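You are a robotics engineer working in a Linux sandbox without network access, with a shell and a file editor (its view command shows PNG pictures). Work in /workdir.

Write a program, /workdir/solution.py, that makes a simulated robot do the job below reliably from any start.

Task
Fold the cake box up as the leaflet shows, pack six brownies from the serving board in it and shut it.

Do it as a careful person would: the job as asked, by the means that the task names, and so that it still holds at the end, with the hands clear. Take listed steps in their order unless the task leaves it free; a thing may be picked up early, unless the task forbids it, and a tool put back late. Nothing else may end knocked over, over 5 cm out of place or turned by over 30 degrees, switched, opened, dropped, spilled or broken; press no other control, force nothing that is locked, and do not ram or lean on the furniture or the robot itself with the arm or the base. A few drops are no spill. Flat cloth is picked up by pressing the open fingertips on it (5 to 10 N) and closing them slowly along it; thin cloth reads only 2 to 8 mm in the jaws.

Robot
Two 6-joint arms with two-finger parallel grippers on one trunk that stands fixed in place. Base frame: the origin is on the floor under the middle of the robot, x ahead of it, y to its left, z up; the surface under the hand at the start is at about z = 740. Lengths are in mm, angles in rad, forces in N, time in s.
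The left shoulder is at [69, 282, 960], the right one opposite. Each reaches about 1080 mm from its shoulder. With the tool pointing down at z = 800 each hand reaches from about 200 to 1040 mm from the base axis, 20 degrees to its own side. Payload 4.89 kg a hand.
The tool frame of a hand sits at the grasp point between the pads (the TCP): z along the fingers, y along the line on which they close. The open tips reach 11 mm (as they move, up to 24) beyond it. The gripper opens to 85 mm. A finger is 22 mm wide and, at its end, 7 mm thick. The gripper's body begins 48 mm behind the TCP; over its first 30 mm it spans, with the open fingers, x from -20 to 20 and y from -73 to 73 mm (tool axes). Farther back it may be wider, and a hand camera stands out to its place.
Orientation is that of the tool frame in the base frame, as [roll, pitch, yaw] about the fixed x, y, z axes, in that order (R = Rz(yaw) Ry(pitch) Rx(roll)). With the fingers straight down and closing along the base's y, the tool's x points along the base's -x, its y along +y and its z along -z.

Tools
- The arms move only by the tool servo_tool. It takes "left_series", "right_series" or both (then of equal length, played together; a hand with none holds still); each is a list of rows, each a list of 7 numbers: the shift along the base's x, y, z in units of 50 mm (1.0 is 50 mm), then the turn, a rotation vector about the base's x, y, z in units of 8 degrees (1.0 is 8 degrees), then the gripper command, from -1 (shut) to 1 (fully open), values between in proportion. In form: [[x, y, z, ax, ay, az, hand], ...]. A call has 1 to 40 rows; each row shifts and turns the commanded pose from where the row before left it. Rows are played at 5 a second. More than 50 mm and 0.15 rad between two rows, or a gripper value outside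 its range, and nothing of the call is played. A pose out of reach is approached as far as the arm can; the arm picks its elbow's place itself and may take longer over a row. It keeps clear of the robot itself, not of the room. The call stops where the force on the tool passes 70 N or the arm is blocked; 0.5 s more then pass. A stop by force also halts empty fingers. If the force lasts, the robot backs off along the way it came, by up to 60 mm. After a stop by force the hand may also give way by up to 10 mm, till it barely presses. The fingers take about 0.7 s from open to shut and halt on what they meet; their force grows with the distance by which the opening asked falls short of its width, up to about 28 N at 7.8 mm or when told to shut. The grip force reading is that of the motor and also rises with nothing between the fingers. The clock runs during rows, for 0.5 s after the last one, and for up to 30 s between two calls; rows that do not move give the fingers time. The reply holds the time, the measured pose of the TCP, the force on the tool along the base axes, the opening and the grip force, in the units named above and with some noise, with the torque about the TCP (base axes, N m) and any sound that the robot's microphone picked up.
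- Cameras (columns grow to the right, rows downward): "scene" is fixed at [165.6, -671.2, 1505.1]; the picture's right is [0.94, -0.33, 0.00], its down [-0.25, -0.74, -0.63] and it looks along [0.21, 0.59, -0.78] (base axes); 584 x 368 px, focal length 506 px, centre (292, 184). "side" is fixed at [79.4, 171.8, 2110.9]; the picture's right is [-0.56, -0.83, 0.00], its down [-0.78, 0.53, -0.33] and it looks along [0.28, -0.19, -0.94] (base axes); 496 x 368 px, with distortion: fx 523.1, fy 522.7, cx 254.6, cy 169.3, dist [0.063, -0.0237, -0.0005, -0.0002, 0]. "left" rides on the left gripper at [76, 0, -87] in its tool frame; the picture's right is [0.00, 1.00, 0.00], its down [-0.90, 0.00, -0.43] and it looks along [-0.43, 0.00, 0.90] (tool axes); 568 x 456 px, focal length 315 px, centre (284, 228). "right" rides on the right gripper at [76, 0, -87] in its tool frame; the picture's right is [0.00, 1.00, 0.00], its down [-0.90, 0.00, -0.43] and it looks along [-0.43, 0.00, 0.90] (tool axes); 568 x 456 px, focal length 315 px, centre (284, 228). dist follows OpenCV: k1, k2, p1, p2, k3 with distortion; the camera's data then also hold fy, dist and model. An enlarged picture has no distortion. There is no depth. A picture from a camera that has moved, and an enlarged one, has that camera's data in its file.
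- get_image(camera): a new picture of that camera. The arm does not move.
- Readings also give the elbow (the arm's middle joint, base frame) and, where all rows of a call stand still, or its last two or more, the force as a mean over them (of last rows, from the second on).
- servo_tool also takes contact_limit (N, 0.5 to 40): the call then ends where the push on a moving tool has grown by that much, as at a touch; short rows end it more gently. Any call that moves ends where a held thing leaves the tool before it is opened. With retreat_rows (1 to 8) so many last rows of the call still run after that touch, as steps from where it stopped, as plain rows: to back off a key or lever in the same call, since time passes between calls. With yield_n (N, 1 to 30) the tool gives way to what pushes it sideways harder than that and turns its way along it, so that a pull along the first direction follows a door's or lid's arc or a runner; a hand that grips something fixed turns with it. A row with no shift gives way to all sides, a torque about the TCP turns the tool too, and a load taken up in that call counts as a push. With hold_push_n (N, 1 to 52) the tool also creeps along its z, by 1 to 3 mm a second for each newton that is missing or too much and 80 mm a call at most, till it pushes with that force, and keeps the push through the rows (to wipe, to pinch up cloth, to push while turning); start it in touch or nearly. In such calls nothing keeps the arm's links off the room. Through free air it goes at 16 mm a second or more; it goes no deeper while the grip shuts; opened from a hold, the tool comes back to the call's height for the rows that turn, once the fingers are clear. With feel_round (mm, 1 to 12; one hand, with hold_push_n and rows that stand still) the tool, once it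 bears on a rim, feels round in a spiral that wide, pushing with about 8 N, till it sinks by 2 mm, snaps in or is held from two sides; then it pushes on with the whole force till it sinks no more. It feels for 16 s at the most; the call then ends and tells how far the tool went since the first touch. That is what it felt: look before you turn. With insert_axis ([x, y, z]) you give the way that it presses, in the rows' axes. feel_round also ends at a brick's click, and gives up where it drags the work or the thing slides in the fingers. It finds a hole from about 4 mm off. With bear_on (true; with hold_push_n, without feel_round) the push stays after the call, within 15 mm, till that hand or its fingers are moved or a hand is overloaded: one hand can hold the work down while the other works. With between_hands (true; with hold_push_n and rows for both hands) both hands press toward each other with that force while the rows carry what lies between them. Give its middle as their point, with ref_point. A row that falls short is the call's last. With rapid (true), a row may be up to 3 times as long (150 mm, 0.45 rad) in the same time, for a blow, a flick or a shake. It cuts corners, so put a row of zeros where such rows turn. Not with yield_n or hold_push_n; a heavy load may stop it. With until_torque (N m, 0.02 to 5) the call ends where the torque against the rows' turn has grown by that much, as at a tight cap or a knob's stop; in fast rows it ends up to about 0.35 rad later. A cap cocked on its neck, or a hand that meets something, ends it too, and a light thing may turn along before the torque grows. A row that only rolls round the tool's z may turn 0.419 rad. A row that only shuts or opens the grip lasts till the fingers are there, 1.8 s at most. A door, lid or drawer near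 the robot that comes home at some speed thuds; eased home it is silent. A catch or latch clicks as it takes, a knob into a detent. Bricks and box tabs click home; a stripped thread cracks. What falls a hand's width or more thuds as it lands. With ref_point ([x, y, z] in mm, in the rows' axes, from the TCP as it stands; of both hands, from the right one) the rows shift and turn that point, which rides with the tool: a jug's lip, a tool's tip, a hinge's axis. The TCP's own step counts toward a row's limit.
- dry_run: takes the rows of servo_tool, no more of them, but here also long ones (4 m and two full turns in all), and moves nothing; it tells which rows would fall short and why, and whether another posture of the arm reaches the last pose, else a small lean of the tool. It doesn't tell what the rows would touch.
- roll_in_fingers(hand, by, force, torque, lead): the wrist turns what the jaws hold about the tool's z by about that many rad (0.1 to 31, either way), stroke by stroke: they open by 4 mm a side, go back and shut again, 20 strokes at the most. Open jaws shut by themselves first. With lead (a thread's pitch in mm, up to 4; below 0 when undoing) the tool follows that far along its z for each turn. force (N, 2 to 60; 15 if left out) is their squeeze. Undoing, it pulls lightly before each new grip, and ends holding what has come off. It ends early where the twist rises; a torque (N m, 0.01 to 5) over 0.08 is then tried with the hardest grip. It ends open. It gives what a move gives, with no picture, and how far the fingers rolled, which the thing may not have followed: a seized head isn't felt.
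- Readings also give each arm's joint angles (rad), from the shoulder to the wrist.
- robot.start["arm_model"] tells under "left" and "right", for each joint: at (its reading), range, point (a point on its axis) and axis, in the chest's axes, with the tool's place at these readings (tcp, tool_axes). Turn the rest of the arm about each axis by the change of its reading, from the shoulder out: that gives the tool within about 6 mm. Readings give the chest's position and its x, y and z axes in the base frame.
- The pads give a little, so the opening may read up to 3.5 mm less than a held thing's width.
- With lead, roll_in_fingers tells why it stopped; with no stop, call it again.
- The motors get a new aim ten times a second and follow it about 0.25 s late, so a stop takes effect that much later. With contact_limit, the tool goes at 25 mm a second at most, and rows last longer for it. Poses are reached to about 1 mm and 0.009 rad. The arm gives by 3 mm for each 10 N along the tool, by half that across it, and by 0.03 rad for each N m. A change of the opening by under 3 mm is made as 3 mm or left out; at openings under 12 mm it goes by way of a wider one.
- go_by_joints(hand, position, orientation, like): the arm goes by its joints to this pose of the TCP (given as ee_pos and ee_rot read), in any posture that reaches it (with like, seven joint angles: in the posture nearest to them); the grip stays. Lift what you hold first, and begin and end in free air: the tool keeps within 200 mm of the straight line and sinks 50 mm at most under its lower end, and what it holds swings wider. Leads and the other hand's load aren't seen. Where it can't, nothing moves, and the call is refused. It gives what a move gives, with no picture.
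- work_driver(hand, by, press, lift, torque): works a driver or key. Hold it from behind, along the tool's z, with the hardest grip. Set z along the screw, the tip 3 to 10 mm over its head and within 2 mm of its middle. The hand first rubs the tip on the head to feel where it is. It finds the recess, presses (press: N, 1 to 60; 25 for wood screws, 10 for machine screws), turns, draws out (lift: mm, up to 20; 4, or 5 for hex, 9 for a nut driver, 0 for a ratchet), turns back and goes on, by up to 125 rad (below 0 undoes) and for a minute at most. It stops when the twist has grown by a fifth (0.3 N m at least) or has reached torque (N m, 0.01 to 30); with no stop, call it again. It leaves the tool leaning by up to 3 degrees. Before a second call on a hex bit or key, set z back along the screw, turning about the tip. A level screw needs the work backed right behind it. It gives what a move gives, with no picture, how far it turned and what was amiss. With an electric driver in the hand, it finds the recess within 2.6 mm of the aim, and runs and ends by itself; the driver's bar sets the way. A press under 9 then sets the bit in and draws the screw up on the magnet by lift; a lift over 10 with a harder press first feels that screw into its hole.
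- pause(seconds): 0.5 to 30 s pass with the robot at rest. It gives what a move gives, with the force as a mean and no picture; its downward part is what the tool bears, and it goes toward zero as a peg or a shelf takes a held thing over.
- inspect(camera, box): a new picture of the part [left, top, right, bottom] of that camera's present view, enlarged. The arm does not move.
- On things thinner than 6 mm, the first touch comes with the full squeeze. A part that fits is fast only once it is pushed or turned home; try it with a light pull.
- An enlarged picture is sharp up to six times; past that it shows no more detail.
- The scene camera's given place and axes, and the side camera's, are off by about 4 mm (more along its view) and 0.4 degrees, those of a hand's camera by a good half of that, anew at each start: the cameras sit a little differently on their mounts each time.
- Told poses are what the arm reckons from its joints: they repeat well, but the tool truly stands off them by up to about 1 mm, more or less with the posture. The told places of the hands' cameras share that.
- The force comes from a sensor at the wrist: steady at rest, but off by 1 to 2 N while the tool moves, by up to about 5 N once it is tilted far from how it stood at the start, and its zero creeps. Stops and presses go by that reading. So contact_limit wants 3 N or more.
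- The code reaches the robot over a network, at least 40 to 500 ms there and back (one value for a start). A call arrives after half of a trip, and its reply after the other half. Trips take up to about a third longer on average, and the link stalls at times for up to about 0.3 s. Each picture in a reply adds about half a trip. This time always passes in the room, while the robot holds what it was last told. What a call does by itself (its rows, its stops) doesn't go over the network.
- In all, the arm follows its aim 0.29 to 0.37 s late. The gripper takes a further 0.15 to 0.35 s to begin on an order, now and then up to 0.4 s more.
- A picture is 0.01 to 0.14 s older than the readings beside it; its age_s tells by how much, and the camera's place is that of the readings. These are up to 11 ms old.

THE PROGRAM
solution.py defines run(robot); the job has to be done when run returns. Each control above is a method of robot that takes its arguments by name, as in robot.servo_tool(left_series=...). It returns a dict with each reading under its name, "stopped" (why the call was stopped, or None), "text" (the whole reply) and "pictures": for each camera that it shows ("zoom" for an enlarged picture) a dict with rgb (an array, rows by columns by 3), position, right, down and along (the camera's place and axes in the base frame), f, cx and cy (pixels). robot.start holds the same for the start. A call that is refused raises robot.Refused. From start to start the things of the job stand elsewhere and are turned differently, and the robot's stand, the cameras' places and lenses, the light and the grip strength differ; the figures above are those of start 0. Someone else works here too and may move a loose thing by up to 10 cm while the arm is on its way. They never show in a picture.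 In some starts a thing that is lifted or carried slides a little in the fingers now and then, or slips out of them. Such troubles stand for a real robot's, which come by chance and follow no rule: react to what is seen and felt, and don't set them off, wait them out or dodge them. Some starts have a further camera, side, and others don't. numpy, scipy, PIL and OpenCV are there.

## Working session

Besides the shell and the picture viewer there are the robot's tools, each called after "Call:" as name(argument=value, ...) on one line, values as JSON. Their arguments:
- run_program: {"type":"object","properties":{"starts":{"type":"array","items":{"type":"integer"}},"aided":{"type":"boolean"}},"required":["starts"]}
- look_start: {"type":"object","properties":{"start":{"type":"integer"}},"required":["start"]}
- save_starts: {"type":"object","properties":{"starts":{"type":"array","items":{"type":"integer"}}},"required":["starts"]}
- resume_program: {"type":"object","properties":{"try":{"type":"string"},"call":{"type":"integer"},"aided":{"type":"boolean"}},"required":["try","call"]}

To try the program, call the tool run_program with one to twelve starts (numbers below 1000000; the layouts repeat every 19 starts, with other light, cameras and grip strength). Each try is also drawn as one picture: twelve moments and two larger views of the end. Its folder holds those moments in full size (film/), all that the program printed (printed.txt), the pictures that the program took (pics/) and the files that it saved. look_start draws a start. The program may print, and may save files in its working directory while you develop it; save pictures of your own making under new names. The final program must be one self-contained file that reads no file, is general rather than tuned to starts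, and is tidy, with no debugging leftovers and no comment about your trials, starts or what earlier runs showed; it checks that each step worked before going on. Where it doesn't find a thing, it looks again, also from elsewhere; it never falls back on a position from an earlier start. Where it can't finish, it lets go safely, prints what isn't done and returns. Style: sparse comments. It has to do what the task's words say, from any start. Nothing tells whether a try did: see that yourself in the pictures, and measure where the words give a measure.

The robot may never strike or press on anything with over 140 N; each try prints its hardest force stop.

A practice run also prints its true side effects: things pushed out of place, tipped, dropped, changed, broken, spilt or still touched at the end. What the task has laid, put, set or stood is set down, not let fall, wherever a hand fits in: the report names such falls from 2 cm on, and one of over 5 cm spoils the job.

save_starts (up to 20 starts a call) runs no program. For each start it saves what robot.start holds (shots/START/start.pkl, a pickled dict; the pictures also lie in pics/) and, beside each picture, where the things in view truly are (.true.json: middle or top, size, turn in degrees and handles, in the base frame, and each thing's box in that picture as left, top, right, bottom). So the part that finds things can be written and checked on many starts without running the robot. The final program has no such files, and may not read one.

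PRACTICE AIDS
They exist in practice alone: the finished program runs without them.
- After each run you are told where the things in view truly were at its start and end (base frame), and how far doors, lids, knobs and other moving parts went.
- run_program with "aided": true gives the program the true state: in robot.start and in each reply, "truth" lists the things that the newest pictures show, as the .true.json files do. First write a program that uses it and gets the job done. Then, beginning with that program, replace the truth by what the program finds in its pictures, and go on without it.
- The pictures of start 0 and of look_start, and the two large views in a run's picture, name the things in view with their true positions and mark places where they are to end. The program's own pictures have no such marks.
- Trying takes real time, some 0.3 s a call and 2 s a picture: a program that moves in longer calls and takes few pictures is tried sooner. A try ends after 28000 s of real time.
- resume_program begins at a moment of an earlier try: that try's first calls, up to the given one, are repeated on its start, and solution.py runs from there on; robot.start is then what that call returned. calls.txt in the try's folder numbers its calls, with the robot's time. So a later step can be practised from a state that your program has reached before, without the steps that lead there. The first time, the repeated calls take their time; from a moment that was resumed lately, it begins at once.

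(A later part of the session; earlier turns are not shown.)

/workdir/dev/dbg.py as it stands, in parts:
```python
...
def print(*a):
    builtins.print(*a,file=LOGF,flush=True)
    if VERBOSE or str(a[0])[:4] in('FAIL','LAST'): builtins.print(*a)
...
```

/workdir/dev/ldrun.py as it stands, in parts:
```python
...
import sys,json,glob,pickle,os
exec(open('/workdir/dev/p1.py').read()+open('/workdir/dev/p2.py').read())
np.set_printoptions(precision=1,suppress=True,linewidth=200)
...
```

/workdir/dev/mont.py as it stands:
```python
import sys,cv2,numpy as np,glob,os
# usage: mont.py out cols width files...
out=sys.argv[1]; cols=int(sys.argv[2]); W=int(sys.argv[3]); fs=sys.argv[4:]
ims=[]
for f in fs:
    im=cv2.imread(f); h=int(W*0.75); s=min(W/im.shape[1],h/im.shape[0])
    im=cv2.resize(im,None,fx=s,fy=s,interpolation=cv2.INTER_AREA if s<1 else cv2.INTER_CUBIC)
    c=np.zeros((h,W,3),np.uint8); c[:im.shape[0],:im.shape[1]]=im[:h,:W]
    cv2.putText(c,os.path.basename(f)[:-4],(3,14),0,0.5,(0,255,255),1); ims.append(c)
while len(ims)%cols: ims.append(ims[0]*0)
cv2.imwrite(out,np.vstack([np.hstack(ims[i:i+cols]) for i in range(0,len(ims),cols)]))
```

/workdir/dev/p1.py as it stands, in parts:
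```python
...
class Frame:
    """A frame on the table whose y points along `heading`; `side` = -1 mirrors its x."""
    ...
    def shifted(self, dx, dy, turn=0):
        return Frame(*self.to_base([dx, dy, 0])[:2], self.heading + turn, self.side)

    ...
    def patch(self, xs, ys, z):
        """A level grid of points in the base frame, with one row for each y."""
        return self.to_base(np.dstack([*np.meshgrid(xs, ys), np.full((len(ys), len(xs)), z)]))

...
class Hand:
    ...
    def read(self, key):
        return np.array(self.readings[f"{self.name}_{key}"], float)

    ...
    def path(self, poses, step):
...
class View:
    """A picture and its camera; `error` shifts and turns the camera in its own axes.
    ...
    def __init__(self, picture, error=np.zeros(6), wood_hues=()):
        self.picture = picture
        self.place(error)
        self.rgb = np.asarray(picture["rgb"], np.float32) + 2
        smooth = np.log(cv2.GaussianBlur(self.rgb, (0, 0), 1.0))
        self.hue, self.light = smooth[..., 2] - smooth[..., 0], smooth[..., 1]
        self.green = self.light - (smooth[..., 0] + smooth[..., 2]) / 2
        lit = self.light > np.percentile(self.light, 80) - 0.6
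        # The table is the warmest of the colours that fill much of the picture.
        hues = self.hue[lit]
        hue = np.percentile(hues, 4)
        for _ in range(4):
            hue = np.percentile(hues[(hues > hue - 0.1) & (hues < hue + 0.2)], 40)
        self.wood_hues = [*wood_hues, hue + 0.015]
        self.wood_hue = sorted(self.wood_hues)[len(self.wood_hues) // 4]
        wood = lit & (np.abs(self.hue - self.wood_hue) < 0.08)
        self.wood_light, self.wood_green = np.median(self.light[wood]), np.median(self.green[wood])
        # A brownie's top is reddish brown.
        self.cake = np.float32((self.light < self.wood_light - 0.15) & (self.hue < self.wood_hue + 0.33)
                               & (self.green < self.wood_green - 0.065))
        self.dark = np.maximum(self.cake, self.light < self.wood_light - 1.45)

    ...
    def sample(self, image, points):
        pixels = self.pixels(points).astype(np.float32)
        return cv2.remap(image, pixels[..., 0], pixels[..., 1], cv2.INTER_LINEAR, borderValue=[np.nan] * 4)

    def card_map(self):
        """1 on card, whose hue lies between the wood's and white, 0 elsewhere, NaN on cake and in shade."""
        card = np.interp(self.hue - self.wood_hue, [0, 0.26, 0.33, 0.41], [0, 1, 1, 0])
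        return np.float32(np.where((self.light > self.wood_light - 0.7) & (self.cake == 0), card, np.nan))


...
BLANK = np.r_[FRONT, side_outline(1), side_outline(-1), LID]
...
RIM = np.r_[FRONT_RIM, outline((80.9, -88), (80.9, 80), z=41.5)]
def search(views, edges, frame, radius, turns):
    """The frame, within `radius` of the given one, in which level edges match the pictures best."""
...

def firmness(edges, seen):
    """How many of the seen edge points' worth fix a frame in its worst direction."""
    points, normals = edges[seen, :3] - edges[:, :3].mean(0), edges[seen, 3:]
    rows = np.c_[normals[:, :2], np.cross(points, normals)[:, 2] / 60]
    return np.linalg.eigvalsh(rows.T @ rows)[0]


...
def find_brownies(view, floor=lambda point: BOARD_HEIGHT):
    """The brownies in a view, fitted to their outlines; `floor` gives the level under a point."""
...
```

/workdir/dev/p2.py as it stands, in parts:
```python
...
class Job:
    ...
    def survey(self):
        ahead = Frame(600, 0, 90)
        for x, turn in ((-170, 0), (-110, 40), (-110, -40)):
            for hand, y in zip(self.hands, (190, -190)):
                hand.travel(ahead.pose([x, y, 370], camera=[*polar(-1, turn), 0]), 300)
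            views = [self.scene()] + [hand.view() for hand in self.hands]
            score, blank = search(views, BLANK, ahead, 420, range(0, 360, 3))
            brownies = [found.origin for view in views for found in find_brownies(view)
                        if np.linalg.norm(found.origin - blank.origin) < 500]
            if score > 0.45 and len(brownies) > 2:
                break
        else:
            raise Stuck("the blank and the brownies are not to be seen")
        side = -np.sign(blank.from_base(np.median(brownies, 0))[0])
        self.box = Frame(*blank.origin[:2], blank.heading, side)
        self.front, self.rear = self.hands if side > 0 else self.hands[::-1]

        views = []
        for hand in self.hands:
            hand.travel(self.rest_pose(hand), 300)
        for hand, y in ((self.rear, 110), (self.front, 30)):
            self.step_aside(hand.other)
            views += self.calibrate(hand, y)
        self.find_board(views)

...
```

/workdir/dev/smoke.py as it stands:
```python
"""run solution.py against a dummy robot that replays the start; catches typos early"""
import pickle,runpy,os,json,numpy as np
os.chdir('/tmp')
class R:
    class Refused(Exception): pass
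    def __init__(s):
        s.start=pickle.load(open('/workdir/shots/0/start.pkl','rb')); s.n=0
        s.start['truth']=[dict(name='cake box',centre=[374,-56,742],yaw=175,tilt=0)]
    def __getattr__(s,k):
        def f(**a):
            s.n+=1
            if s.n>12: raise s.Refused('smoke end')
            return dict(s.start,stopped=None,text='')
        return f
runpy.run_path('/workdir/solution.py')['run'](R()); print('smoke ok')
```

View /tmp/m.png

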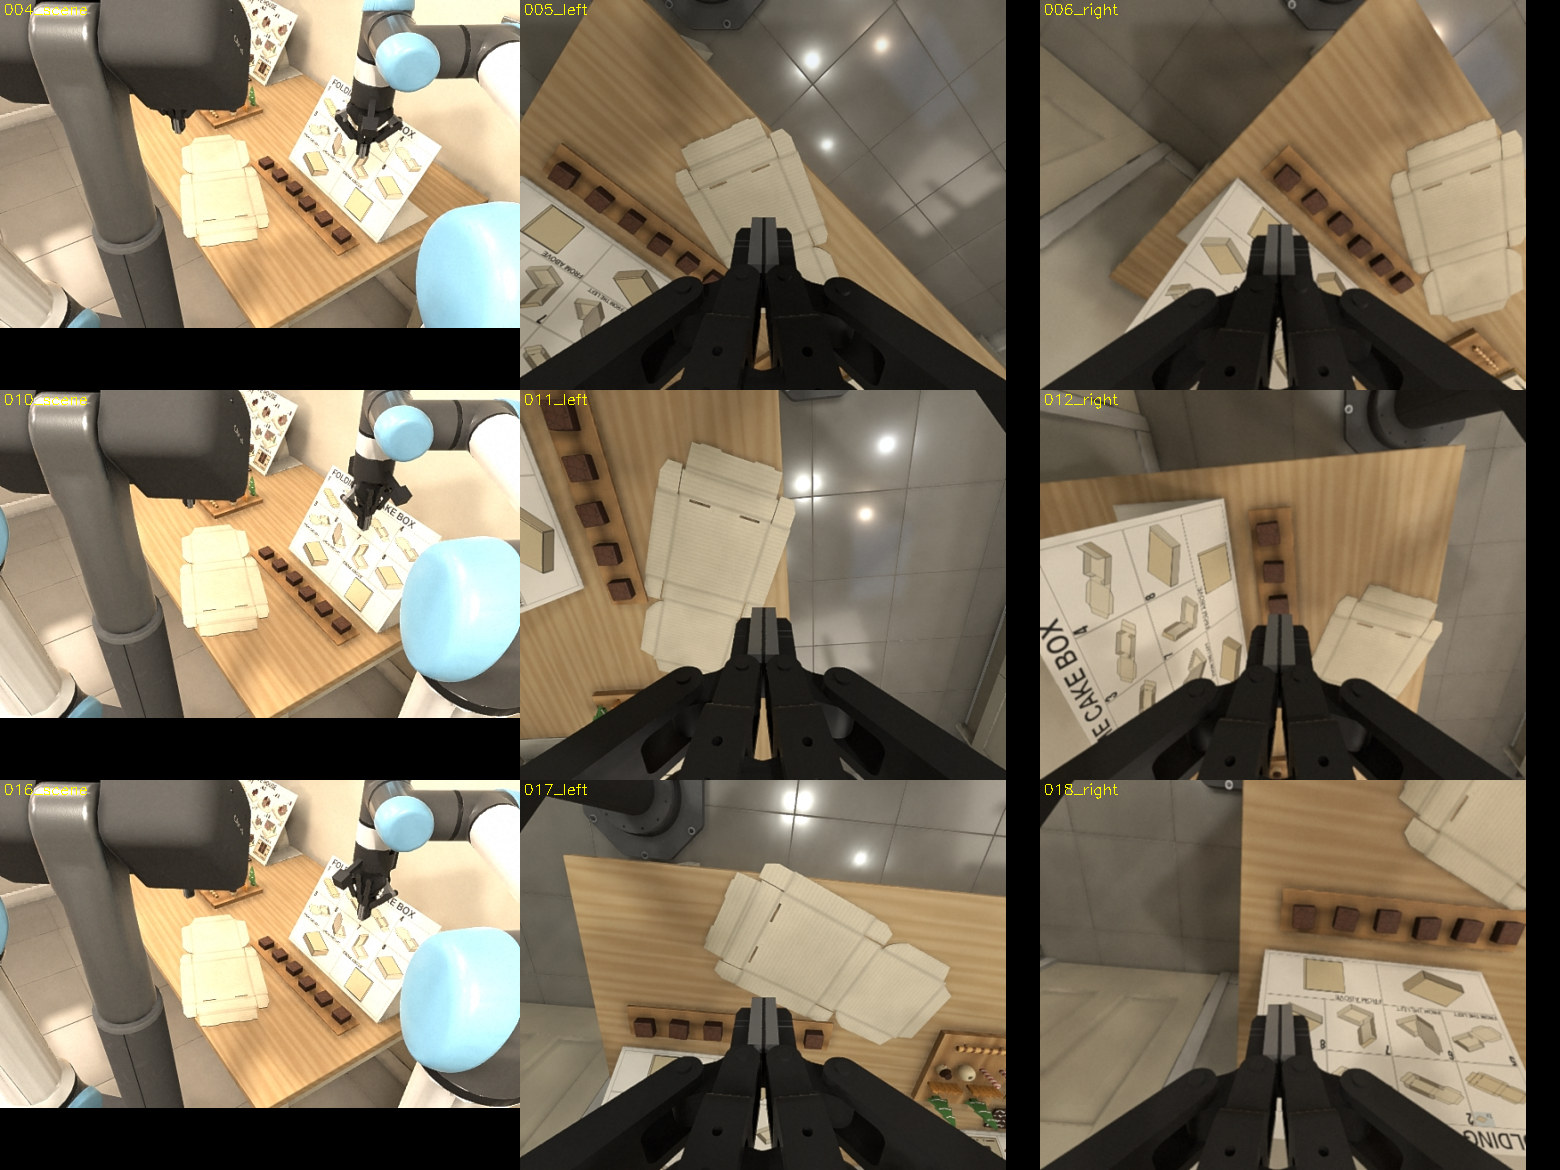

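```bash
cd /workdir && cat > dev/survey_off.py <<'E'
import sys
exec(open('/workdir/dev/ldrun.py').read())
def load(path,hues):
    j=json.load(open(path[:-4]+'.json')); j={k:(np.array(v) if isinstance(v,list) else v) for k,v in j.items()}; j['rgb']=cv2.imread(path)[...,::-1]
    n=path[:-4].split('_')[-1]; v=View(j,np.zeros(6),hues.get(n,()) if n!='scene' else ()); hues[n]=v.wood_hues; return v
if __name__=='__main__':
    d=sys.argv[1]; fs=[f for f in sorted(glob.glob(d+'/pics/*.png')) if '/000_' not in f][:9]; hues={}; ims=[]
    for k in (0,3,6):
        views=[load(f,hues) for f in fs[k:k+3]]
        score,blank=search(views,BLANK,Frame(600,0,90),420,range(0,360,3))
        print(round(score,2),blank.origin,blank.heading,[len(find_brownies(v)) for v in views],[round(search([v],BLANK,Frame(600,0,90),420,range(0,360,3))[0],2) for v in views],[(round(v.wood_hue,2),round(v.wood_light,2),round(v.wood_green,3)) for v in views])
        for f,v in zip(fs[k:k+3],views):
            c=v.card_map(); im=np.dstack([np.nan_to_num(c,nan=.3)*255,np.nan_to_num(c)*255,np.maximum(np.nan_to_num(c),v.dark)*255]).astype(np.uint8)
            cv2.imwrite('/tmp/cm_'+os.path.basename(f),im)
E
rm -f /tmp/cm_*; python dev/survey_off.py runs/183_start333; python dev/mont.py /tmp/m.png 3 400 /tmp/cm_*
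```

```text
0.32 [620.7 175.5 740. ] 381 [5, 5, 6] [np.float32(0.23), np.float32(0.51), np.float32(0.68)] [(np.float32(-0.64), np.float32(5.18), np.float32(0.074)), (np.float32(-0.58), np.float32(4.68), np.float32(0.083)), (np.float32(-0.6), np.float32(4.8), np.float32(0.076))]
0.29 [618.1 176.2 740. ] 384 [6, 5, 3] [np.float32(0.22), np.float32(0.63), np.float32(0.32)] [(np.float32(-0.63), np.float32(5.19), np.float32(0.074)), (np.float32(-0.58), np.float32(4.8), np.float32(0.084)), (np.float32(-0.6), np.float32(4.82), np.float32(0.077))]
0.39 [622.1 176.2 740. ] 384 [6, 4, 5] [np.float32(0.22), np.float32(0.74), np.float32(0.23)] [(np.float32(-0.63), np.float32(5.19), np.float32(0.074)), (np.float32(-0.58), np.float32(4.87), np.float32(0.085)), (np.float32(-0.61), np.float32(4.8), np.float32(0.078))]
```

View /tmp/m.png

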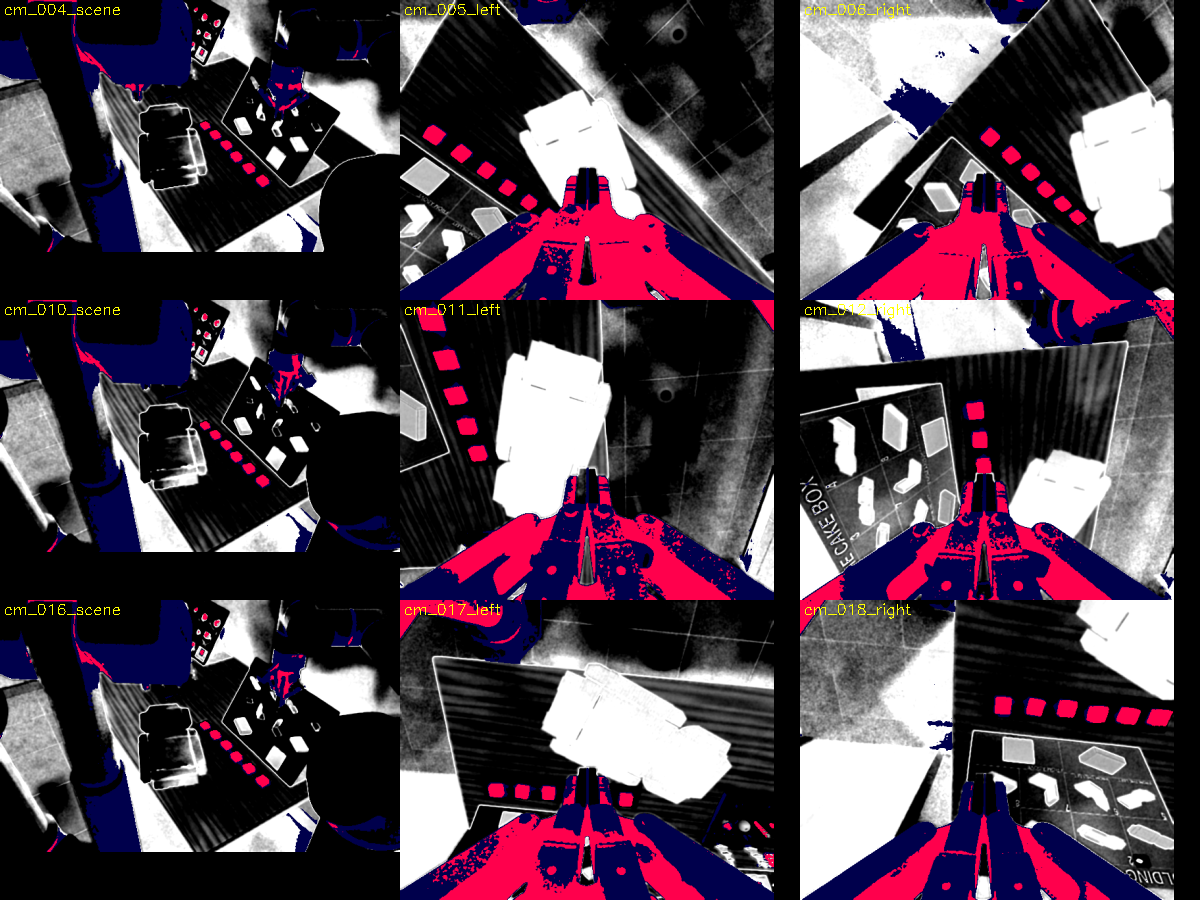

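```bash
cd /workdir && nproc && cat > dev/expo.py <<'E'
import sys,glob,re
sys.argv=sys.argv[:1]
src=open('/workdir/dev/survey_off.py').read().split("if __name__")[0]; exec(src)
from multiprocessing import Pool
def one(d):
    fs=[f for f in sorted(glob.glob(d+'/pics/*.png')) if '/000_' not in f][:9]; hues={}
    if len(fs)<9 or [f[:-4].split('_')[-1] for f in fs[:3]]!=['scene','left','right']: return None
    V=[load(f,hues) for f in fs]
    score,blank=search(V[:3],BLANK,Frame(600,0,90),420,range(0,360,3))
    P=blank.patch(np.arange(-70,71,10),np.arange(-60,260,10),3); out={}
    for f,v in zip(fs,V):
        n=f[:-4].split('_')[-1]; r=v.sample(v.rgb,P).reshape(-1,3); h=v.sample(v.hue,P).ravel()-v.wood_hue; ok=r[:,0]>80
        if ok.sum()>100 and (n=='scene' or f not in fs[:3]): out.setdefault(n,[]).append((np.percentile(r[ok,0],80),np.median(h[ok])))
    return d,float(score),{k:np.max(v,0).tolist() for k,v in out.items()}
D={}
for d in sorted(glob.glob('/workdir/runs/*_start*')):
    if len(glob.glob(d+'/pics/*.png'))>30 or d.endswith('333'): 
        fs=[f for f in sorted(glob.glob(d+'/pics/*.png')) if '/000_' not in f]
        if [f[:-4].split('_')[-1] for f in fs[:3]]==['scene','left','right']: D[d.split('start')[-1]]=d
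R=[r for r in Pool(4).map(one,D.values()) if r]
json.dump(R,open('/tmp/expo.json','w'))
print(len(R)); print('score',np.round(sorted(r[1] for r in R)[:12],2).tolist(),np.median([r[1] for r in R]))
for n in ('scene','left','right'):
    a=np.array([r[2][n] for r in R if n in r[2]]); print(n,'R',np.percentile(a[:,0],[0,5,25,50,75,90,95,100]).round(),'hue',np.percentile(a[:,1],[0,5,25,50,75,90,95,100]).round(2).tolist())
print([(r[0].split('/')[-1],round(r[1],2),np.round(r[2].get('scene',[0]),2).tolist()) for r in sorted(R,key=lambda r:r[1])[:8]])
E
OMP_NUM_THREADS=1 python dev/expo.py
```

```text
2
120
score [0.32, 0.47, 0.51, 0.51, 0.52, 0.52, 0.53, 0.53, 0.53, 0.53, 0.54, 0.54] 0.6672110259532928
scene R [156. 162. 179. 191. 209. 225. 232. 257.] hue [0.21, 0.25, 0.28, 0.29, 0.31, 0.32, 0.33, 0.45]
left R [151. 162. 182. 193. 215. 225. 234. 257.] hue [0.23, 0.26, 0.28, 0.29, 0.3, 0.31, 0.32, 0.34]
right R [162. 174. 192. 210. 231. 247. 256. 257.] hue [0.24, 0.28, 0.29, 0.3, 0.31, 0.32, 0.33, 0.36]
[('183_start333', 0.32, [257.0, 0.45]), ('150_start306', 0.47, [201.5, 0.26]), ('175_start327', 0.51, [246.24, 0.25]), ('150_start307', 0.51, [225.75, 0.31]), ('122_start4094', 0.52, [216.52, 0.29]), ('122_start1091', 0.52, [208.7, 0.3]), ('183_start331', 0.53, [169.68, 0.31]), ('098_start59', 0.53, [201.94, 0.29])]
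```

```bash
cd /workdir && cat > /tmp/a.py <<'E'
import sys; sys.argv=sys.argv[:1]
exec(open('/workdir/dev/survey_off.py').read().split("if __name__")[0])
R=json.load(open('/tmp/expo.json'))
for n in ('scene','left','right'):
    S=sorted([r for r in R if n in r[2]],key=lambda r:-r[2][n][0]-100*r[2][n][1])
    for r in S[:4]+S[60:62]:
        d=r[0]; fs=[f for f in sorted(glob.glob(d+'/pics/*.png')) if '/000_' not in f][:9]; hues={}
        V=[load(f,hues) for f in fs]
        score,blank=search(V[:3],BLANK,Frame(600,0,90),420,range(0,360,3))
        P=blank.patch(np.arange(-70,71,5),np.arange(-60,260,5),3)
        k=[i for i,f in enumerate(fs) if n in f][0 if n=='scene' else 1]; v=V[k]
        c=v.sample(v.rgb,P).reshape(-1,3)-2; c=c[c[:,0]>80]; c=c[c[:,2]>=np.median(c[:,2])]
        L=np.log(np.median(c,0)+2)
        wood=(np.abs(v.hue-v.wood_hue)<.05)&(np.abs(v.light-v.wood_light)<.3)
        print(n,d.split('/')[-1],'card',np.median(c,0),'green %.3f wood_green %.3f'%(L[1]-(L[0]+L[2])/2,v.wood_green),'dhue %.2f'%(L[2]-L[0]-v.wood_hue),'wood',np.median(v.rgb[wood],0)-2,'clipped %.2f'%(v.rgb[...,0]>=256).mean())
E
python /tmp/a.py
```

```text
scene 183_start333 card [254.8 254.7 214.5] green 0.085 wood_green 0.074 dhue 0.47 wood [229. 177. 118.] clipped 0.19
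scene 091_start47 card [251.  240.2 198.5] green 0.073 wood_green 0.104 dhue 0.29 wood [216. 184. 126.] clipped 0.06
scene 175_start327 card [242.8 218.1 189.1] green 0.017 wood_green 0.043 dhue 0.26 wood [206. 167. 124.] clipped 0.02
scene 122_start3093 card [232.6 200.2 154.3] green 0.055 wood_green 0.092 dhue 0.31 wood [196. 150.  94.] clipped 0.01
scene 150_start301 card [182.9 166.4 138.8] green 0.043 wood_green 0.085 dhue 0.35 wood [154. 123.  82.] clipped 0.00
scene 109_start69 card [188.3 167.7 142.9] green 0.022 wood_green 0.049 dhue 0.29 wood [168. 132.  93.] clipped 0.00
left 091_start47 card [254.8 253.7 216.7] green 0.076 wood_green 0.073 dhue 0.36 wood [228. 189. 134.] clipped 0.29
left 175_start323 card [241.9 218.8 177.2] green 0.055 wood_green 0.083 dhue 0.29 wood [182. 147. 100.] clipped 0.00
left 134_start203 card [208.6 182.6 151.8] green 0.025 wood_green 0.043 dhue 0.22 wood [128. 102.  76.] clipped 0.00
left 097_start19 card [228.5 192.8 157. ] green 0.018 wood_green 0.045 dhue 0.28 wood [182. 137.  93.] clipped 0.00
left 091_start51 card [188.9 182.4 163.8] green 0.036 wood_green 0.062 dhue 0.29 wood [148. 126.  94.] clipped 0.00
left 109_start67 card [171.8 149.7 121. ] green 0.037 wood_green 0.056 dhue 0.33 wood [148. 112.  76.] clipped 0.00
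right 091_start53 card [253.9 227.3 184.7] green 0.048 wood_green 0.077 dhue 0.30 wood [201. 159. 108.] clipped 0.14
right 122_start3093 card [254.9 216.  162. ] green 0.060 wood_green 0.083 dhue 0.33 wood [213. 157.  96.] clipped 0.20
right 091_start48 card [212.6 195.  160.8] green 0.052 wood_green 0.090 dhue 0.30 wood [162. 132.  90.] clipped 0.00
right 120_start79 card [246.  219.5 182.7] green 0.034 wood_green 0.064 dhue 0.29 wood [211. 167. 116.] clipped 0.07
right 175_start328 card [188.  169.8 142.7] green 0.035 wood_green 0.070 dhue 0.30 wood [154. 124.  86.] clipped 0.00
right 094_start40 card [204.7 191.9 158.2] green 0.064 wood_green 0.095 dhue 0.29 wood [172. 143.  97.] clipped 0.00
```

```bash
cd /workdir && cp dev/p1.py dev/p1_183.py && python - <<'E'
s=open('dev/p1.py').read()
old="        wood = lit & (np.abs(self.hue - self.wood_hue) < 0.08)\n"
assert s.count(old)==1
s=s.replace(old,'''        # Overexposed card looks white: where red is clipped, nothing counts as paler than card.
        excess = np.maximum(self.hue - self.wood_hue - 0.3, 0) * (smooth[..., 0] > np.log(251))
        self.hue -= excess
        self.rgb[..., 0] *= np.exp(excess)
'''+old)
open('dev/p1.py','w').write(s)
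E
cat > dev/expo2.py <<'E'
import sys,glob,json,os
import numpy as np,cv2
from multiprocessing import Pool
def mod(p):
    g={}; exec(open('/workdir/dev/'+p).read(),g); return g
OLD,NEW=mod('p1_183.py'),mod('p1.py')
def raw(path):
    j=json.load(open(path[:-4]+'.json')); j={k:(np.array(v) if isinstance(v,list) else v) for k,v in j.items()}; j['rgb']=cv2.imread(path)[...,::-1]; return j
cam=lambda f:f[:-4].split('_')[-1]
def views(M,fs,gain):
    hues={}; out=[]
    for f in fs:
        j=raw(f); j['rgb']=np.clip(np.rint(j['rgb']*gain[cam(f)]),0,255).astype(np.uint8)
        v=M['View'](j,np.zeros(6),hues.get(cam(f),()) if cam(f)!='scene' else ()); hues[cam(f)]=v.wood_hues; out.append(v)
    return out
def one(d):
    fs=[f for f in sorted(glob.glob(d+'/pics/*.png')) if '/000_' not in f]
    M=OLD; V=views(M,fs,dict(scene=1,left=1,right=1)); BLANK,RIM=M['BLANK'],M['RIM']
    _,blank=M['search'](V[:3],BLANK,M['Frame'](600,0,90),420,range(0,360,3))
    P=blank.patch(np.arange(-70,71,10),np.arange(-60,260,10),3)
    red={}
    for k in (0,3,6):
        r=V[k].sample(V[k].rgb,P).reshape(-1,3); r=r[r[:,0]>80]; red[cam(fs[k])]=np.percentile(r[:,0],70)
    ref=[M['fit']([V[k]],blank,BLANK)[0] for k in (3,6)]
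    rims=[]
    nb=[len(M['find_brownies'](v)) for v in V[:9]]
    k0=len(fs)-39; box=None
    for k in range(22,len(fs)-4):
        z=V[k].origin[2]-740
        if 280<z<340 and cam(fs[k])==cam(fs[6]):
            if box is None:
                f=M['search']([V[k]],RIM,blank,230,range(-45,46,3))[1]
            else: f=box
            f,_,seen=M['fit']([V[k]],f,RIM)
            if M['firmness'](RIM,seen)>=10: box=f; rims.append((k,f))
    rims=rims[:1]+rims[3:4]+rims[-1:]
    res={}
    for target in (0,300,330):
        gain={n:(target/r if target else 1) for n,r in red.items()}
        for name,M in (('old',OLD),('new',NEW)):
            W=views(M,fs,gain); o=[]
            for some in (W[:3],W[1:3]):
                s,b=M['search'](some,BLANK,M['Frame'](600,0,90),420,range(0,360,3)); o+=[s,np.linalg.norm(b.origin-blank.origin)]
            e=[];fm=[]
            for k,f0 in zip((3,6),ref):
                f,_,seen=M['fit']([W[k]],f0.shifted(4,-4,1),BLANK); e.append(np.linalg.norm(f.origin-f0.origin)); fm.append(M['firmness'](BLANK,seen))
            o+=[max(e),min(fm)]; e=[0];fm=[99]
            for k,f0 in rims:
                f,_,seen=M['fit']([W[k]],f0.shifted(3,-3,1),RIM); e.append(np.linalg.norm(f.origin-f0.origin)); fm.append(M['firmness'](RIM,seen))
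            o+=[max(e),min(fm),sum(len(M['find_brownies'](v)) for v in W[:9])/sum(nb)]
            res[target,name]=o
    return res
ds=sorted(glob.glob('/workdir/runs/175_start*'))+sorted(glob.glob('/workdir/runs/174_start*'))[:4]
R=Pool(2).map(one,ds)
np.set_printoptions(precision=2,suppress=True,linewidth=200)
print('cols: score dist | handscore dist | blank err firm | rim err firm | brownies')
for k in R[0]:
    a=np.array([r[k] for r in R],float); print(k,'median',np.median(a,0)); print(k,' worst',np.array([f(a[:,i]) for i,f in enumerate((min,max,min,max,max,min,max,min,min))]))
E
time OMP_NUM_THREADS=1 python dev/expo2.py
```

```text
Shell command timed out.
Tool interaction exceeded 880.0 seconds.
```

```bash

```

```text
(no output)
```

```bash
cd /workdir; pgrep -af expo2; pkill -f dev/expo2.py; python - <<'E'
s=open('dev/expo2.py').read()
s=s.replace("R=Pool(2).map(one,ds)","""import time,pickle
R=[]
for d in ds[::2]:
    t=time.time(); R.append(one(d)); print(d,round(time.time()-t),flush=True); pickle.dump(R,open('/tmp/expo2.pkl','wb'))""")
open('dev/expo2.py','w').write(s)
E
diff dev/p1_183.py dev/p1.py; (OMP_NUM_THREADS=1 timeout 1500 python dev/expo2.py > /tmp/expo2.txt 2>&1 &) ; sleep 200; cat /tmp/expo2.txt
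```

```text
360a361,364
>         # Overexposed card looks white: where red is clipped, nothing counts as paler than card.
>         excess = np.maximum(self.hue - self.wood_hue - 0.3, 0) * (smooth[..., 0] > np.log(251))
>         self.hue -= excess
>         self.rgb[..., 0] *= np.exp(excess)
/workdir/runs/175_start320 22
/workdir/runs/175_start322 23
/workdir/runs/175_start324 23
/workdir/runs/175_start326 21
/workdir/runs/175_start328 23
/workdir/runs/174_start310 25
Traceback (most recent call last):
  File "/workdir/dev/expo2.py", line 57, in <module>
    t=time.time(); R.append(one(d)); print(d,round(time.time()-t),flush=True); pickle.dump(R,open('/tmp/expo2.pkl','wb'))
                            ~~~^^^
  File "/workdir/dev/expo2.py", line 41, in one
    W=views(M,fs,gain); o=[]
  File "/workdir/dev/expo2.py", line 13, in views
    j=raw(f); j['rgb']=np.clip(np.rint(j['rgb']*gain[cam(f)]),0,255).astype(np.uint8)
                                                ~~~~^^^^^^^^
KeyError: 'left'
```

```bash
cd /workdir && cat > /tmp/b.py <<'E'
import pickle,numpy as np
R=pickle.load(open('/tmp/expo2.pkl','rb'))
np.set_printoptions(precision=2,suppress=True,linewidth=200)
print(len(R),'cols: score dist | handscore dist | blank err firm | rim err firm | brownies')
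for k in R[0]:
    a=np.array([r[k] for r in R],float); print(k,'median',np.median(a,0)); print(k,' worst',np.array([f(a[:,i]) for i,f in enumerate((min,max,min,max,max,min,max,min,min))]))
E
python /tmp/b.py; ls runs/174_start312/pics/*.png | xargs -n1 basename | head -16 | tr '\n' ' '; timeout 200 python dev/survey_off.py runs/183_start333 | cut -c1-130
```

```text
6 cols: score dist | handscore dist | blank err firm | rim err firm | brownies
(0, 'old') median [ 0.75  0.    0.76  4.    0.01 67.31  0.   27.43  1.  ]
(0, 'old')  worst [ 0.69  0.    0.61  5.66  0.05 37.07  0.02 22.79  1.  ]
(0, 'new') median [ 0.75  0.    0.76  4.    0.01 67.31  0.   27.43  1.  ]
(0, 'new')  worst [ 0.69  0.    0.61  5.66  0.06 37.07  0.02 22.79  1.  ]
(300, 'old') median [  0.19 391.99   0.2  534.63   1.66  19.32   0.12  17.16   1.02]
(300, 'old')  worst [  0.18 599.49   0.18 590.53   3.1    6.41   3.     0.     0.93]
(300, 'new') median [ 0.65  0.    0.58  4.    0.22 60.54  0.15 28.24  1.02]
(300, 'new')  worst [ 0.54  4.    0.41  5.66  1.5  36.82  0.2  25.14  0.93]
(330, 'old') median [  0.2  489.85   0.2  372.02   1.72  10.92   0.42   0.47   1.1 ]
(330, 'old')  worst [  0.15 582.14   0.16 534.84   2.87   1.12   3.    -0.     0.9 ]
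(330, 'new') median [ 0.52  0.    0.49  4.    0.24 50.99  0.21 27.62  1.1 ]
(330, 'new')  worst [ 0.44  4.    0.35  5.66  1.92 34.98  0.24 15.77  0.9 ]
000_left.png 000_right.png 000_scene.png 000_side.png 004_scene.png 005_left.png 006_right.png 010_scene.png 011_left.png 012_right.png 019_right.png 022_right.png 024_right.png 028_left.png 031_left.png 033_left.png 0.57 [620.7 175.5 740. ] 381 [5, 5, 6] [np.float32(0.61), np.float32(0.51), np.float32(0.68)] [(np.float32(-0.64), np.float32(5.18
0.54 [622.1 172.2 740. ] 384 [6, 5, 3] [np.float32(0.61), np.float32(0.63), np.float32(0.32)] [(np.float32(-0.63), np.float32(5.19
0.64 [622.1 172.2 740. ] 384 [6, 4, 5] [np.float32(0.61), np.float32(0.74), np.float32(0.23)] [(np.float32(-0.63), np.float32(5.19xargs: basename: terminated by signal 13
```

```bash
cd /workdir && cat > dev/expo3.py <<'E'
import sys,glob,re
sys.argv=sys.argv[:1]
exec(open('/workdir/dev/survey_off.py').read().split("if __name__")[0])
out=[]
for d,_,_ in json.load(open('/tmp/expo.json')):
    fs=[f for f in sorted(glob.glob(d+'/pics/*.png')) if '/000_' not in f][:9]; hues={}
    tries=sum('scene' in f for f in fs[::3])
    V=[load(f,hues) for f in fs[:3]]
    (s,b),(s2,b2)=[search(v,BLANK,Frame(600,0,90),420,range(0,360,3)) for v in (V,V[1:])]
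    nb=[sum(np.linalg.norm(f.origin-b.origin)<500 for f in find_brownies(v)) for v in V]
    out.append((d.split('/')[-1],tries,float(s),float(s2),float(np.linalg.norm(b.origin-b2.origin)),[int(n) for n in nb]))
    json.dump(out,open('/tmp/expo3.json','w'))
print('done')
E
(OMP_NUM_THREADS=1 timeout 1500 python dev/expo3.py > /tmp/expo3.txt 2>&1 &) ; for i in $(seq 55); do sleep 10; grep -q . /tmp/expo3.txt && break; done; cat /tmp/expo3.txt; python - <<'E'
import json,numpy as np
R=json.load(open('/tmp/expo3.json')); print(len(R))
f=lambda r:(r[0],r[1],round(r[2],2),round(r[3],2),round(r[4]),r[5])
print('retries',[f(r) for r in R if r[1]>1])
print('disagree',[f(r) for r in R if r[4]>12])
print('low',[f(r) for r in sorted(R,key=lambda r:max(r[2],r[3]))[:5]])
print('few',[f(r) for r in sorted(R,key=lambda r:sum(r[5]))[:6]])
E
```

```text
done
120
retries [('174_start312', 2, 0.63, 0.6, 4, [1, 1, 0]), ('183_start333', 3, 0.57, 0.64, 4, [5, 5, 6])]
disagree []
low [('175_start327', 1, 0.51, 0.54, 0, [6, 5, 4]), ('175_start325', 1, 0.54, 0.56, 4, [6, 3, 0]), ('183_start339', 1, 0.58, 0.57, 6, [6, 3, 6]), ('098_start63', 1, 0.55, 0.58, 0, [3, 5, 4]), ('121_start84', 1, 0.54, 0.58, 4, [3, 3, 0])]
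few [('174_start312', 2, 0.63, 0.6, 4, [1, 1, 0]), ('135_start217', 1, 0.6, 0.58, 4, [2, 1, 0]), ('120_start78', 1, 0.63, 0.67, 4, [0, 4, 1]), ('091_start45', 1, 0.67, 0.71, 4, [2, 3, 1]), ('120_start81', 1, 0.81, 0.79, 0, [2, 3, 1]), ('121_start84', 1, 0.54, 0.58, 4, [3, 3, 0])]
```

```bash
cd /workdir && rm -f /tmp/cm_*; timeout 200 python dev/survey_off.py runs/174_start312 | cut -c1-60; python dev/mont.py /tmp/m.png 3 430 runs/174_start312/pics/00[456]_*.png /tmp/cm_00[456]* runs/174_start312/pics/01[012]_*.png
```

```text
0.63 [618.9  27.7 740. ] 216 [3, 1, 0] [np.float32(0.76), np
0.7 [620.9  24.7 740. ] 213 [6, 2, 4] [np.float32(0.76), np.
0.66 [614.9  27.7 740. ] 216 [3, 2, 3] [np.float32(0.66), np
```

View /tmp/m.png

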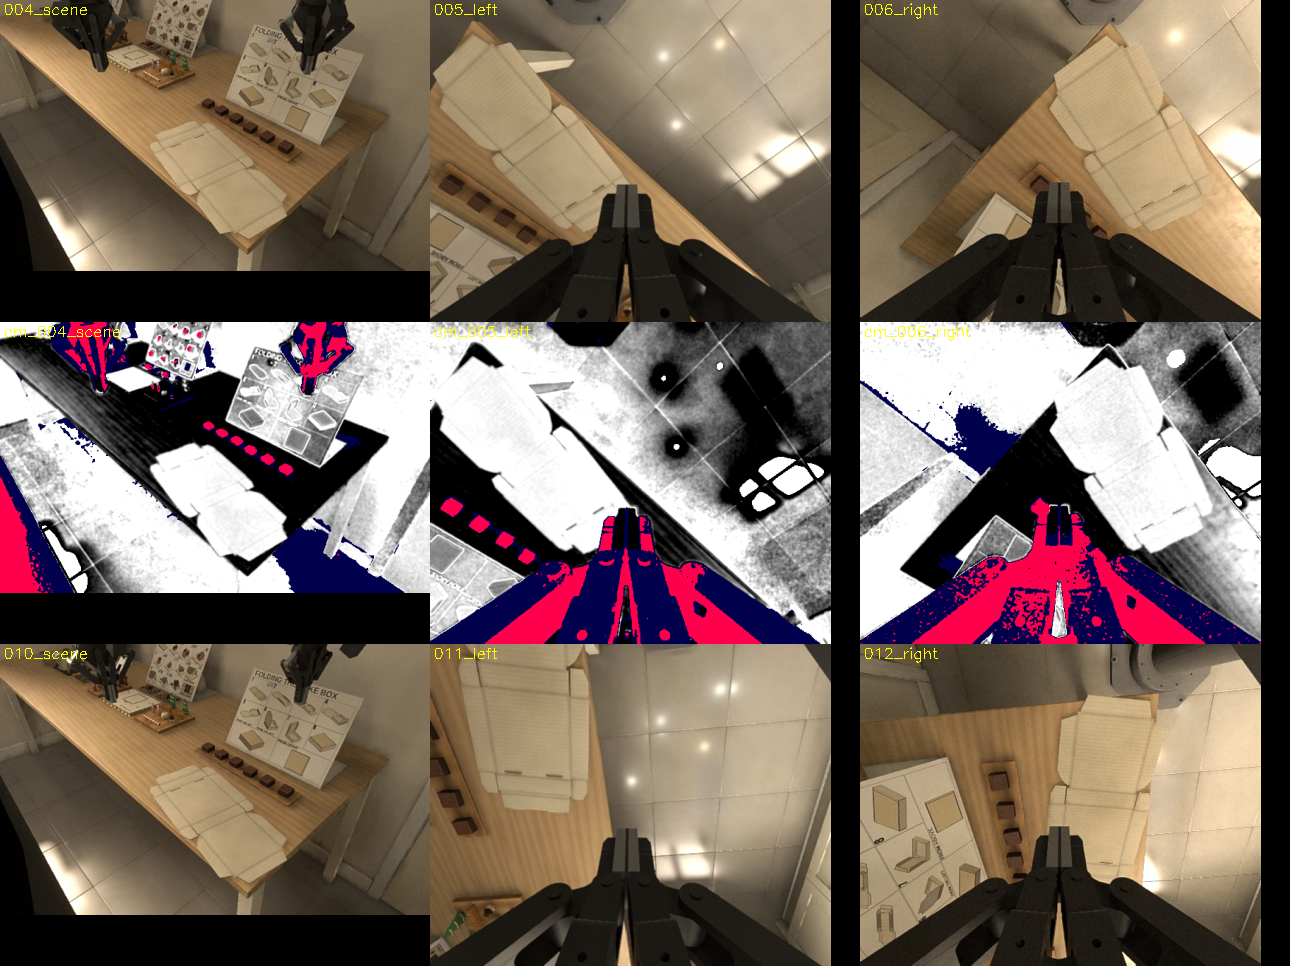

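```bash
cd /workdir && python - <<'E'
s=open('dev/p2.py').read()
old="            score, blank = search(views, BLANK, ahead, 420, range(0, 360, 3))\n"
assert s.count(old)==1
s=s.replace(old,"""            matches = (search(some, BLANK, ahead, 420, range(0, 360, 3)) for some in (views, views[1:]))
            score, blank = max(matches, key=lambda match: match[0])
""")
open('dev/p2.py','w').write(s)
E
cat dev/p1.py dev/p2.py > solution.py && timeout 100 python dev/smoke.py | tail -1; awk 'length>110' solution.py; cp solution.py dev/sol_184.py; cp dev/p1.py dev/p1_184.py; cp dev/p2.py dev/p2_184.py; ls shots | wc -l; ls shots | tr '\n' ' '; head -c 700 shots/321/pics/000_left.true.json
```

```text
smoke ok
65
0 1 10 11 12 13 14 15 16 17 18 19 2 20 21 210 214 22 23 24 25 26 27 28 29 3 30 308 31 316 32 321 33 34 35 36 37 38 39 4 40 41 42 43 44 45 46 47 48 49 5 50 51 52 53 54 55 56 57 58 6 7 8 8098 9 {"time_s": 0.0, "things": [{"name": "cake box", "centre": [638.0, 193.0, 741.0], "size": [163.0, 173.0, 3.0], "yaw": 146.0, "tilt": 0, "foot_top_z": [740.0, 743.0], "box": [22, 6, 229, 229]}, {"name": "brownie", "centre": [771.0, 7.0, 759.0], "size": [38.0, 38.0, 22.0], "yaw": -137.0, "tilt": 0, "foot_top_z": [748.0, 770.0], "box": [0, 233, 17, 264]}, {"name": "cake box inside", "top": [637.0, 192.0, 743.0], "size": [136.0, 136.0], "yaw": 146.0}, {"name": "brownie", "centre": [626.0, -152.0, 759.0], "size": [38.0, 38.0, 22.0], "yaw": -135.0, "tilt": 0, "foot_top_z": [748.0, 770.0]}, {"name": "brownie", "centre": [818.0, 62.0, 759.0], "size": [38.0, 38.0, 22.0], "yaw": -130.0, "tilt": 0, "foo
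```

Call:
save_starts(starts=[5000,5001,5002,5003,5004,5005,5006,5007,5008,5009,5010,5011,5012,5013,5014,5015,5016,5017,5018,5019])

```text
shots/5000: start.pkl, pics/000_scene.true.json, pics/000_right.true.json, pics/000_left.true.json, pics/000_side.true.json
shots/5001: start.pkl, pics/000_scene.true.json, pics/000_right.true.json, pics/000_left.true.json, pics/000_side.true.json
shots/5002: start.pkl, pics/000_scene.true.json, pics/000_right.true.json, pics/000_left.true.json, pics/000_side.true.json
shots/5003: start.pkl, pics/000_scene.true.json, pics/000_right.true.json, pics/000_left.true.json, pics/000_side.true.json
shots/5004: start.pkl, pics/000_scene.true.json, pics/000_right.true.json, pics/000_left.true.json, pics/000_side.true.json
shots/5005: start.pkl, pics/000_scene.true.json, pics/000_right.true.json, pics/000_left.true.json, pics/000_side.true.json
shots/5006: start.pkl, pics/000_scene.true.json, pics/000_right.true.json, pics/000_left.true.json, pics/000_side.true.json
shots/5007: start.pkl, pics/000_scene.true.json, pics/000_right.true.json, pics/000_left.true.json, pics/000_side.true.json
shots/5008: start.pkl, pics/000_scene.true.json, pics/000_right.true.json, pics/000_left.true.json, pics/000_side.true.json
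shots/5009: start.pkl, pics/000_scene.true.json, pics/000_right.true.json, pics/000_left.true.json, pics/000_side.true.json
shots/5010: start.pkl, pics/000_scene.true.json, pics/000_right.true.json, pics/000_left.true.json, pics/000_side.true.json
shots/5011: start.pkl, pics/000_scene.true.json, pics/000_right.true.json, pics/000_left.true.json, pics/000_side.true.json
shots/5012: start.pkl, pics/000_scene.true.json, pics/000_right.true.json, pics/000_left.true.json, pics/000_side.true.json
shots/5013: start.pkl, pics/000_scene.true.json, pics/000_right.true.json, pics/000_left.true.json, pics/000_side.true.json
shots/5014: start.pkl, pics/000_scene.true.json, pics/000_right.true.json, pics/000_left.true.json, pics/000_side.true.json
shots/5015: start.pkl, pics/000_scene.true.json, pics/000_right.true.json, pics/000_left.true.json, pics/000_side.true.json
shots/5016: start.pkl, pics/000_scene.true.json, pics/000_right.true.json, pics/000_left.true.json, pics/000_side.true.json
shots/5017: start.pkl, pics/000_scene.true.json, pics/000_right.true.json, pics/000_left.true.json, pics/000_side.true.json
shots/5018: start.pkl, pics/000_scene.true.json, pics/000_right.true.json, pics/000_left.true.json, pics/000_side.true.json
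shots/5019: start.pkl, pics/000_scene.true.json, pics/000_right.true.json, pics/000_left.true.json, pics/000_side.true.json
```

Call:
save_starts(starts=[5020,5021,5022,5023,5024,5025,5026,5027,5028,5029,5030,5031,5032,5033,5034,5035,5036,5037,5038,5039])

```text
shots/5020: start.pkl, pics/000_scene.true.json, pics/000_right.true.json, pics/000_left.true.json, pics/000_side.true.json
shots/5021: start.pkl, pics/000_scene.true.json, pics/000_right.true.json, pics/000_left.true.json, pics/000_side.true.json
shots/5022: start.pkl, pics/000_scene.true.json, pics/000_right.true.json, pics/000_left.true.json, pics/000_side.true.json
shots/5023: start.pkl, pics/000_scene.true.json, pics/000_right.true.json, pics/000_left.true.json, pics/000_side.true.json
shots/5024: start.pkl, pics/000_scene.true.json, pics/000_right.true.json, pics/000_left.true.json, pics/000_side.true.json
shots/5025: start.pkl, pics/000_scene.true.json, pics/000_right.true.json, pics/000_left.true.json, pics/000_side.true.json
shots/5026: start.pkl, pics/000_scene.true.json, pics/000_right.true.json, pics/000_left.true.json, pics/000_side.true.json
shots/5027: start.pkl, pics/000_scene.true.json, pics/000_right.true.json, pics/000_left.true.json, pics/000_side.true.json
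shots/5028: start.pkl, pics/000_scene.true.json, pics/000_right.true.json, pics/000_left.true.json, pics/000_side.true.json
shots/5029: start.pkl, pics/000_scene.true.json, pics/000_right.true.json, pics/000_left.true.json, pics/000_side.true.json
shots/5030: start.pkl, pics/000_scene.true.json, pics/000_right.true.json, pics/000_left.true.json, pics/000_side.true.json
shots/5031: start.pkl, pics/000_scene.true.json, pics/000_right.true.json, pics/000_left.true.json, pics/000_side.true.json
shots/5032: start.pkl, pics/000_scene.true.json, pics/000_right.true.json, pics/000_left.true.json, pics/000_side.true.json
shots/5033: start.pkl, pics/000_scene.true.json, pics/000_right.true.json, pics/000_left.true.json, pics/000_side.true.json
shots/5034: start.pkl, pics/000_scene.true.json, pics/000_right.true.json, pics/000_left.true.json, pics/000_side.true.json
shots/5035: start.pkl, pics/000_scene.true.json, pics/000_right.true.json, pics/000_left.true.json, pics/000_side.true.json
shots/5036: start.pkl, pics/000_scene.true.json, pics/000_right.true.json, pics/000_left.true.json, pics/000_side.true.json
shots/5037: start.pkl, pics/000_scene.true.json, pics/000_right.true.json, pics/000_left.true.json, pics/000_side.true.json
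shots/5038: start.pkl, pics/000_scene.true.json, pics/000_right.true.json, pics/000_left.true.json, pics/000_side.true.json
shots/5039: start.pkl, pics/000_scene.true.json, pics/000_right.true.json, pics/000_left.true.json, pics/000_side.true.json
```

Call:
save_starts(starts=[5040,5041,5042,5043,5044,5045,5046,5047,5048,5049,5050,5051,5052,5053,5054,5055,5056,5057,5058,5059])

```text
shots/5040: start.pkl, pics/000_scene.true.json, pics/000_right.true.json, pics/000_left.true.json, pics/000_side.true.json
shots/5041: start.pkl, pics/000_scene.true.json, pics/000_right.true.json, pics/000_left.true.json, pics/000_side.true.json
shots/5042: start.pkl, pics/000_scene.true.json, pics/000_right.true.json, pics/000_left.true.json, pics/000_side.true.json
shots/5043: start.pkl, pics/000_scene.true.json, pics/000_right.true.json, pics/000_left.true.json, pics/000_side.true.json
shots/5044: start.pkl, pics/000_scene.true.json, pics/000_right.true.json, pics/000_left.true.json, pics/000_side.true.json
shots/5045: start.pkl, pics/000_scene.true.json, pics/000_right.true.json, pics/000_left.true.json, pics/000_side.true.json
shots/5046: start.pkl, pics/000_scene.true.json, pics/000_right.true.json, pics/000_left.true.json, pics/000_side.true.json
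shots/5047: start.pkl, pics/000_scene.true.json, pics/000_right.true.json, pics/000_left.true.json, pics/000_side.true.json
shots/5048: start.pkl, pics/000_scene.true.json, pics/000_right.true.json, pics/000_left.true.json, pics/000_side.true.json
shots/5049: start.pkl, pics/000_scene.true.json, pics/000_right.true.json, pics/000_left.true.json, pics/000_side.true.json
shots/5050: start.pkl, pics/000_scene.true.json, pics/000_right.true.json, pics/000_left.true.json, pics/000_side.true.json
shots/5051: start.pkl, pics/000_scene.true.json, pics/000_right.true.json, pics/000_left.true.json, pics/000_side.true.json
shots/5052: start.pkl, pics/000_scene.true.json, pics/000_right.true.json, pics/000_left.true.json, pics/000_side.true.json
shots/5053: start.pkl, pics/000_scene.true.json, pics/000_right.true.json, pics/000_left.true.json, pics/000_side.true.json
shots/5054: start.pkl, pics/000_scene.true.json, pics/000_right.true.json, pics/000_left.true.json, pics/000_side.true.json
shots/5055: start.pkl, pics/000_scene.true.json, pics/000_right.true.json, pics/000_left.true.json, pics/000_side.true.json
shots/5056: start.pkl, pics/000_scene.true.json, pics/000_right.true.json, pics/000_left.true.json, pics/000_side.true.json
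shots/5057: start.pkl, pics/000_scene.true.json, pics/000_right.true.json, pics/000_left.true.json, pics/000_side.true.json
shots/5058: start.pkl, pics/000_scene.true.json, pics/000_right.true.json, pics/000_left.true.json, pics/000_side.true.json
shots/5059: start.pkl, pics/000_scene.true.json, pics/000_right.true.json, pics/000_left.true.json, pics/000_side.true.json
```

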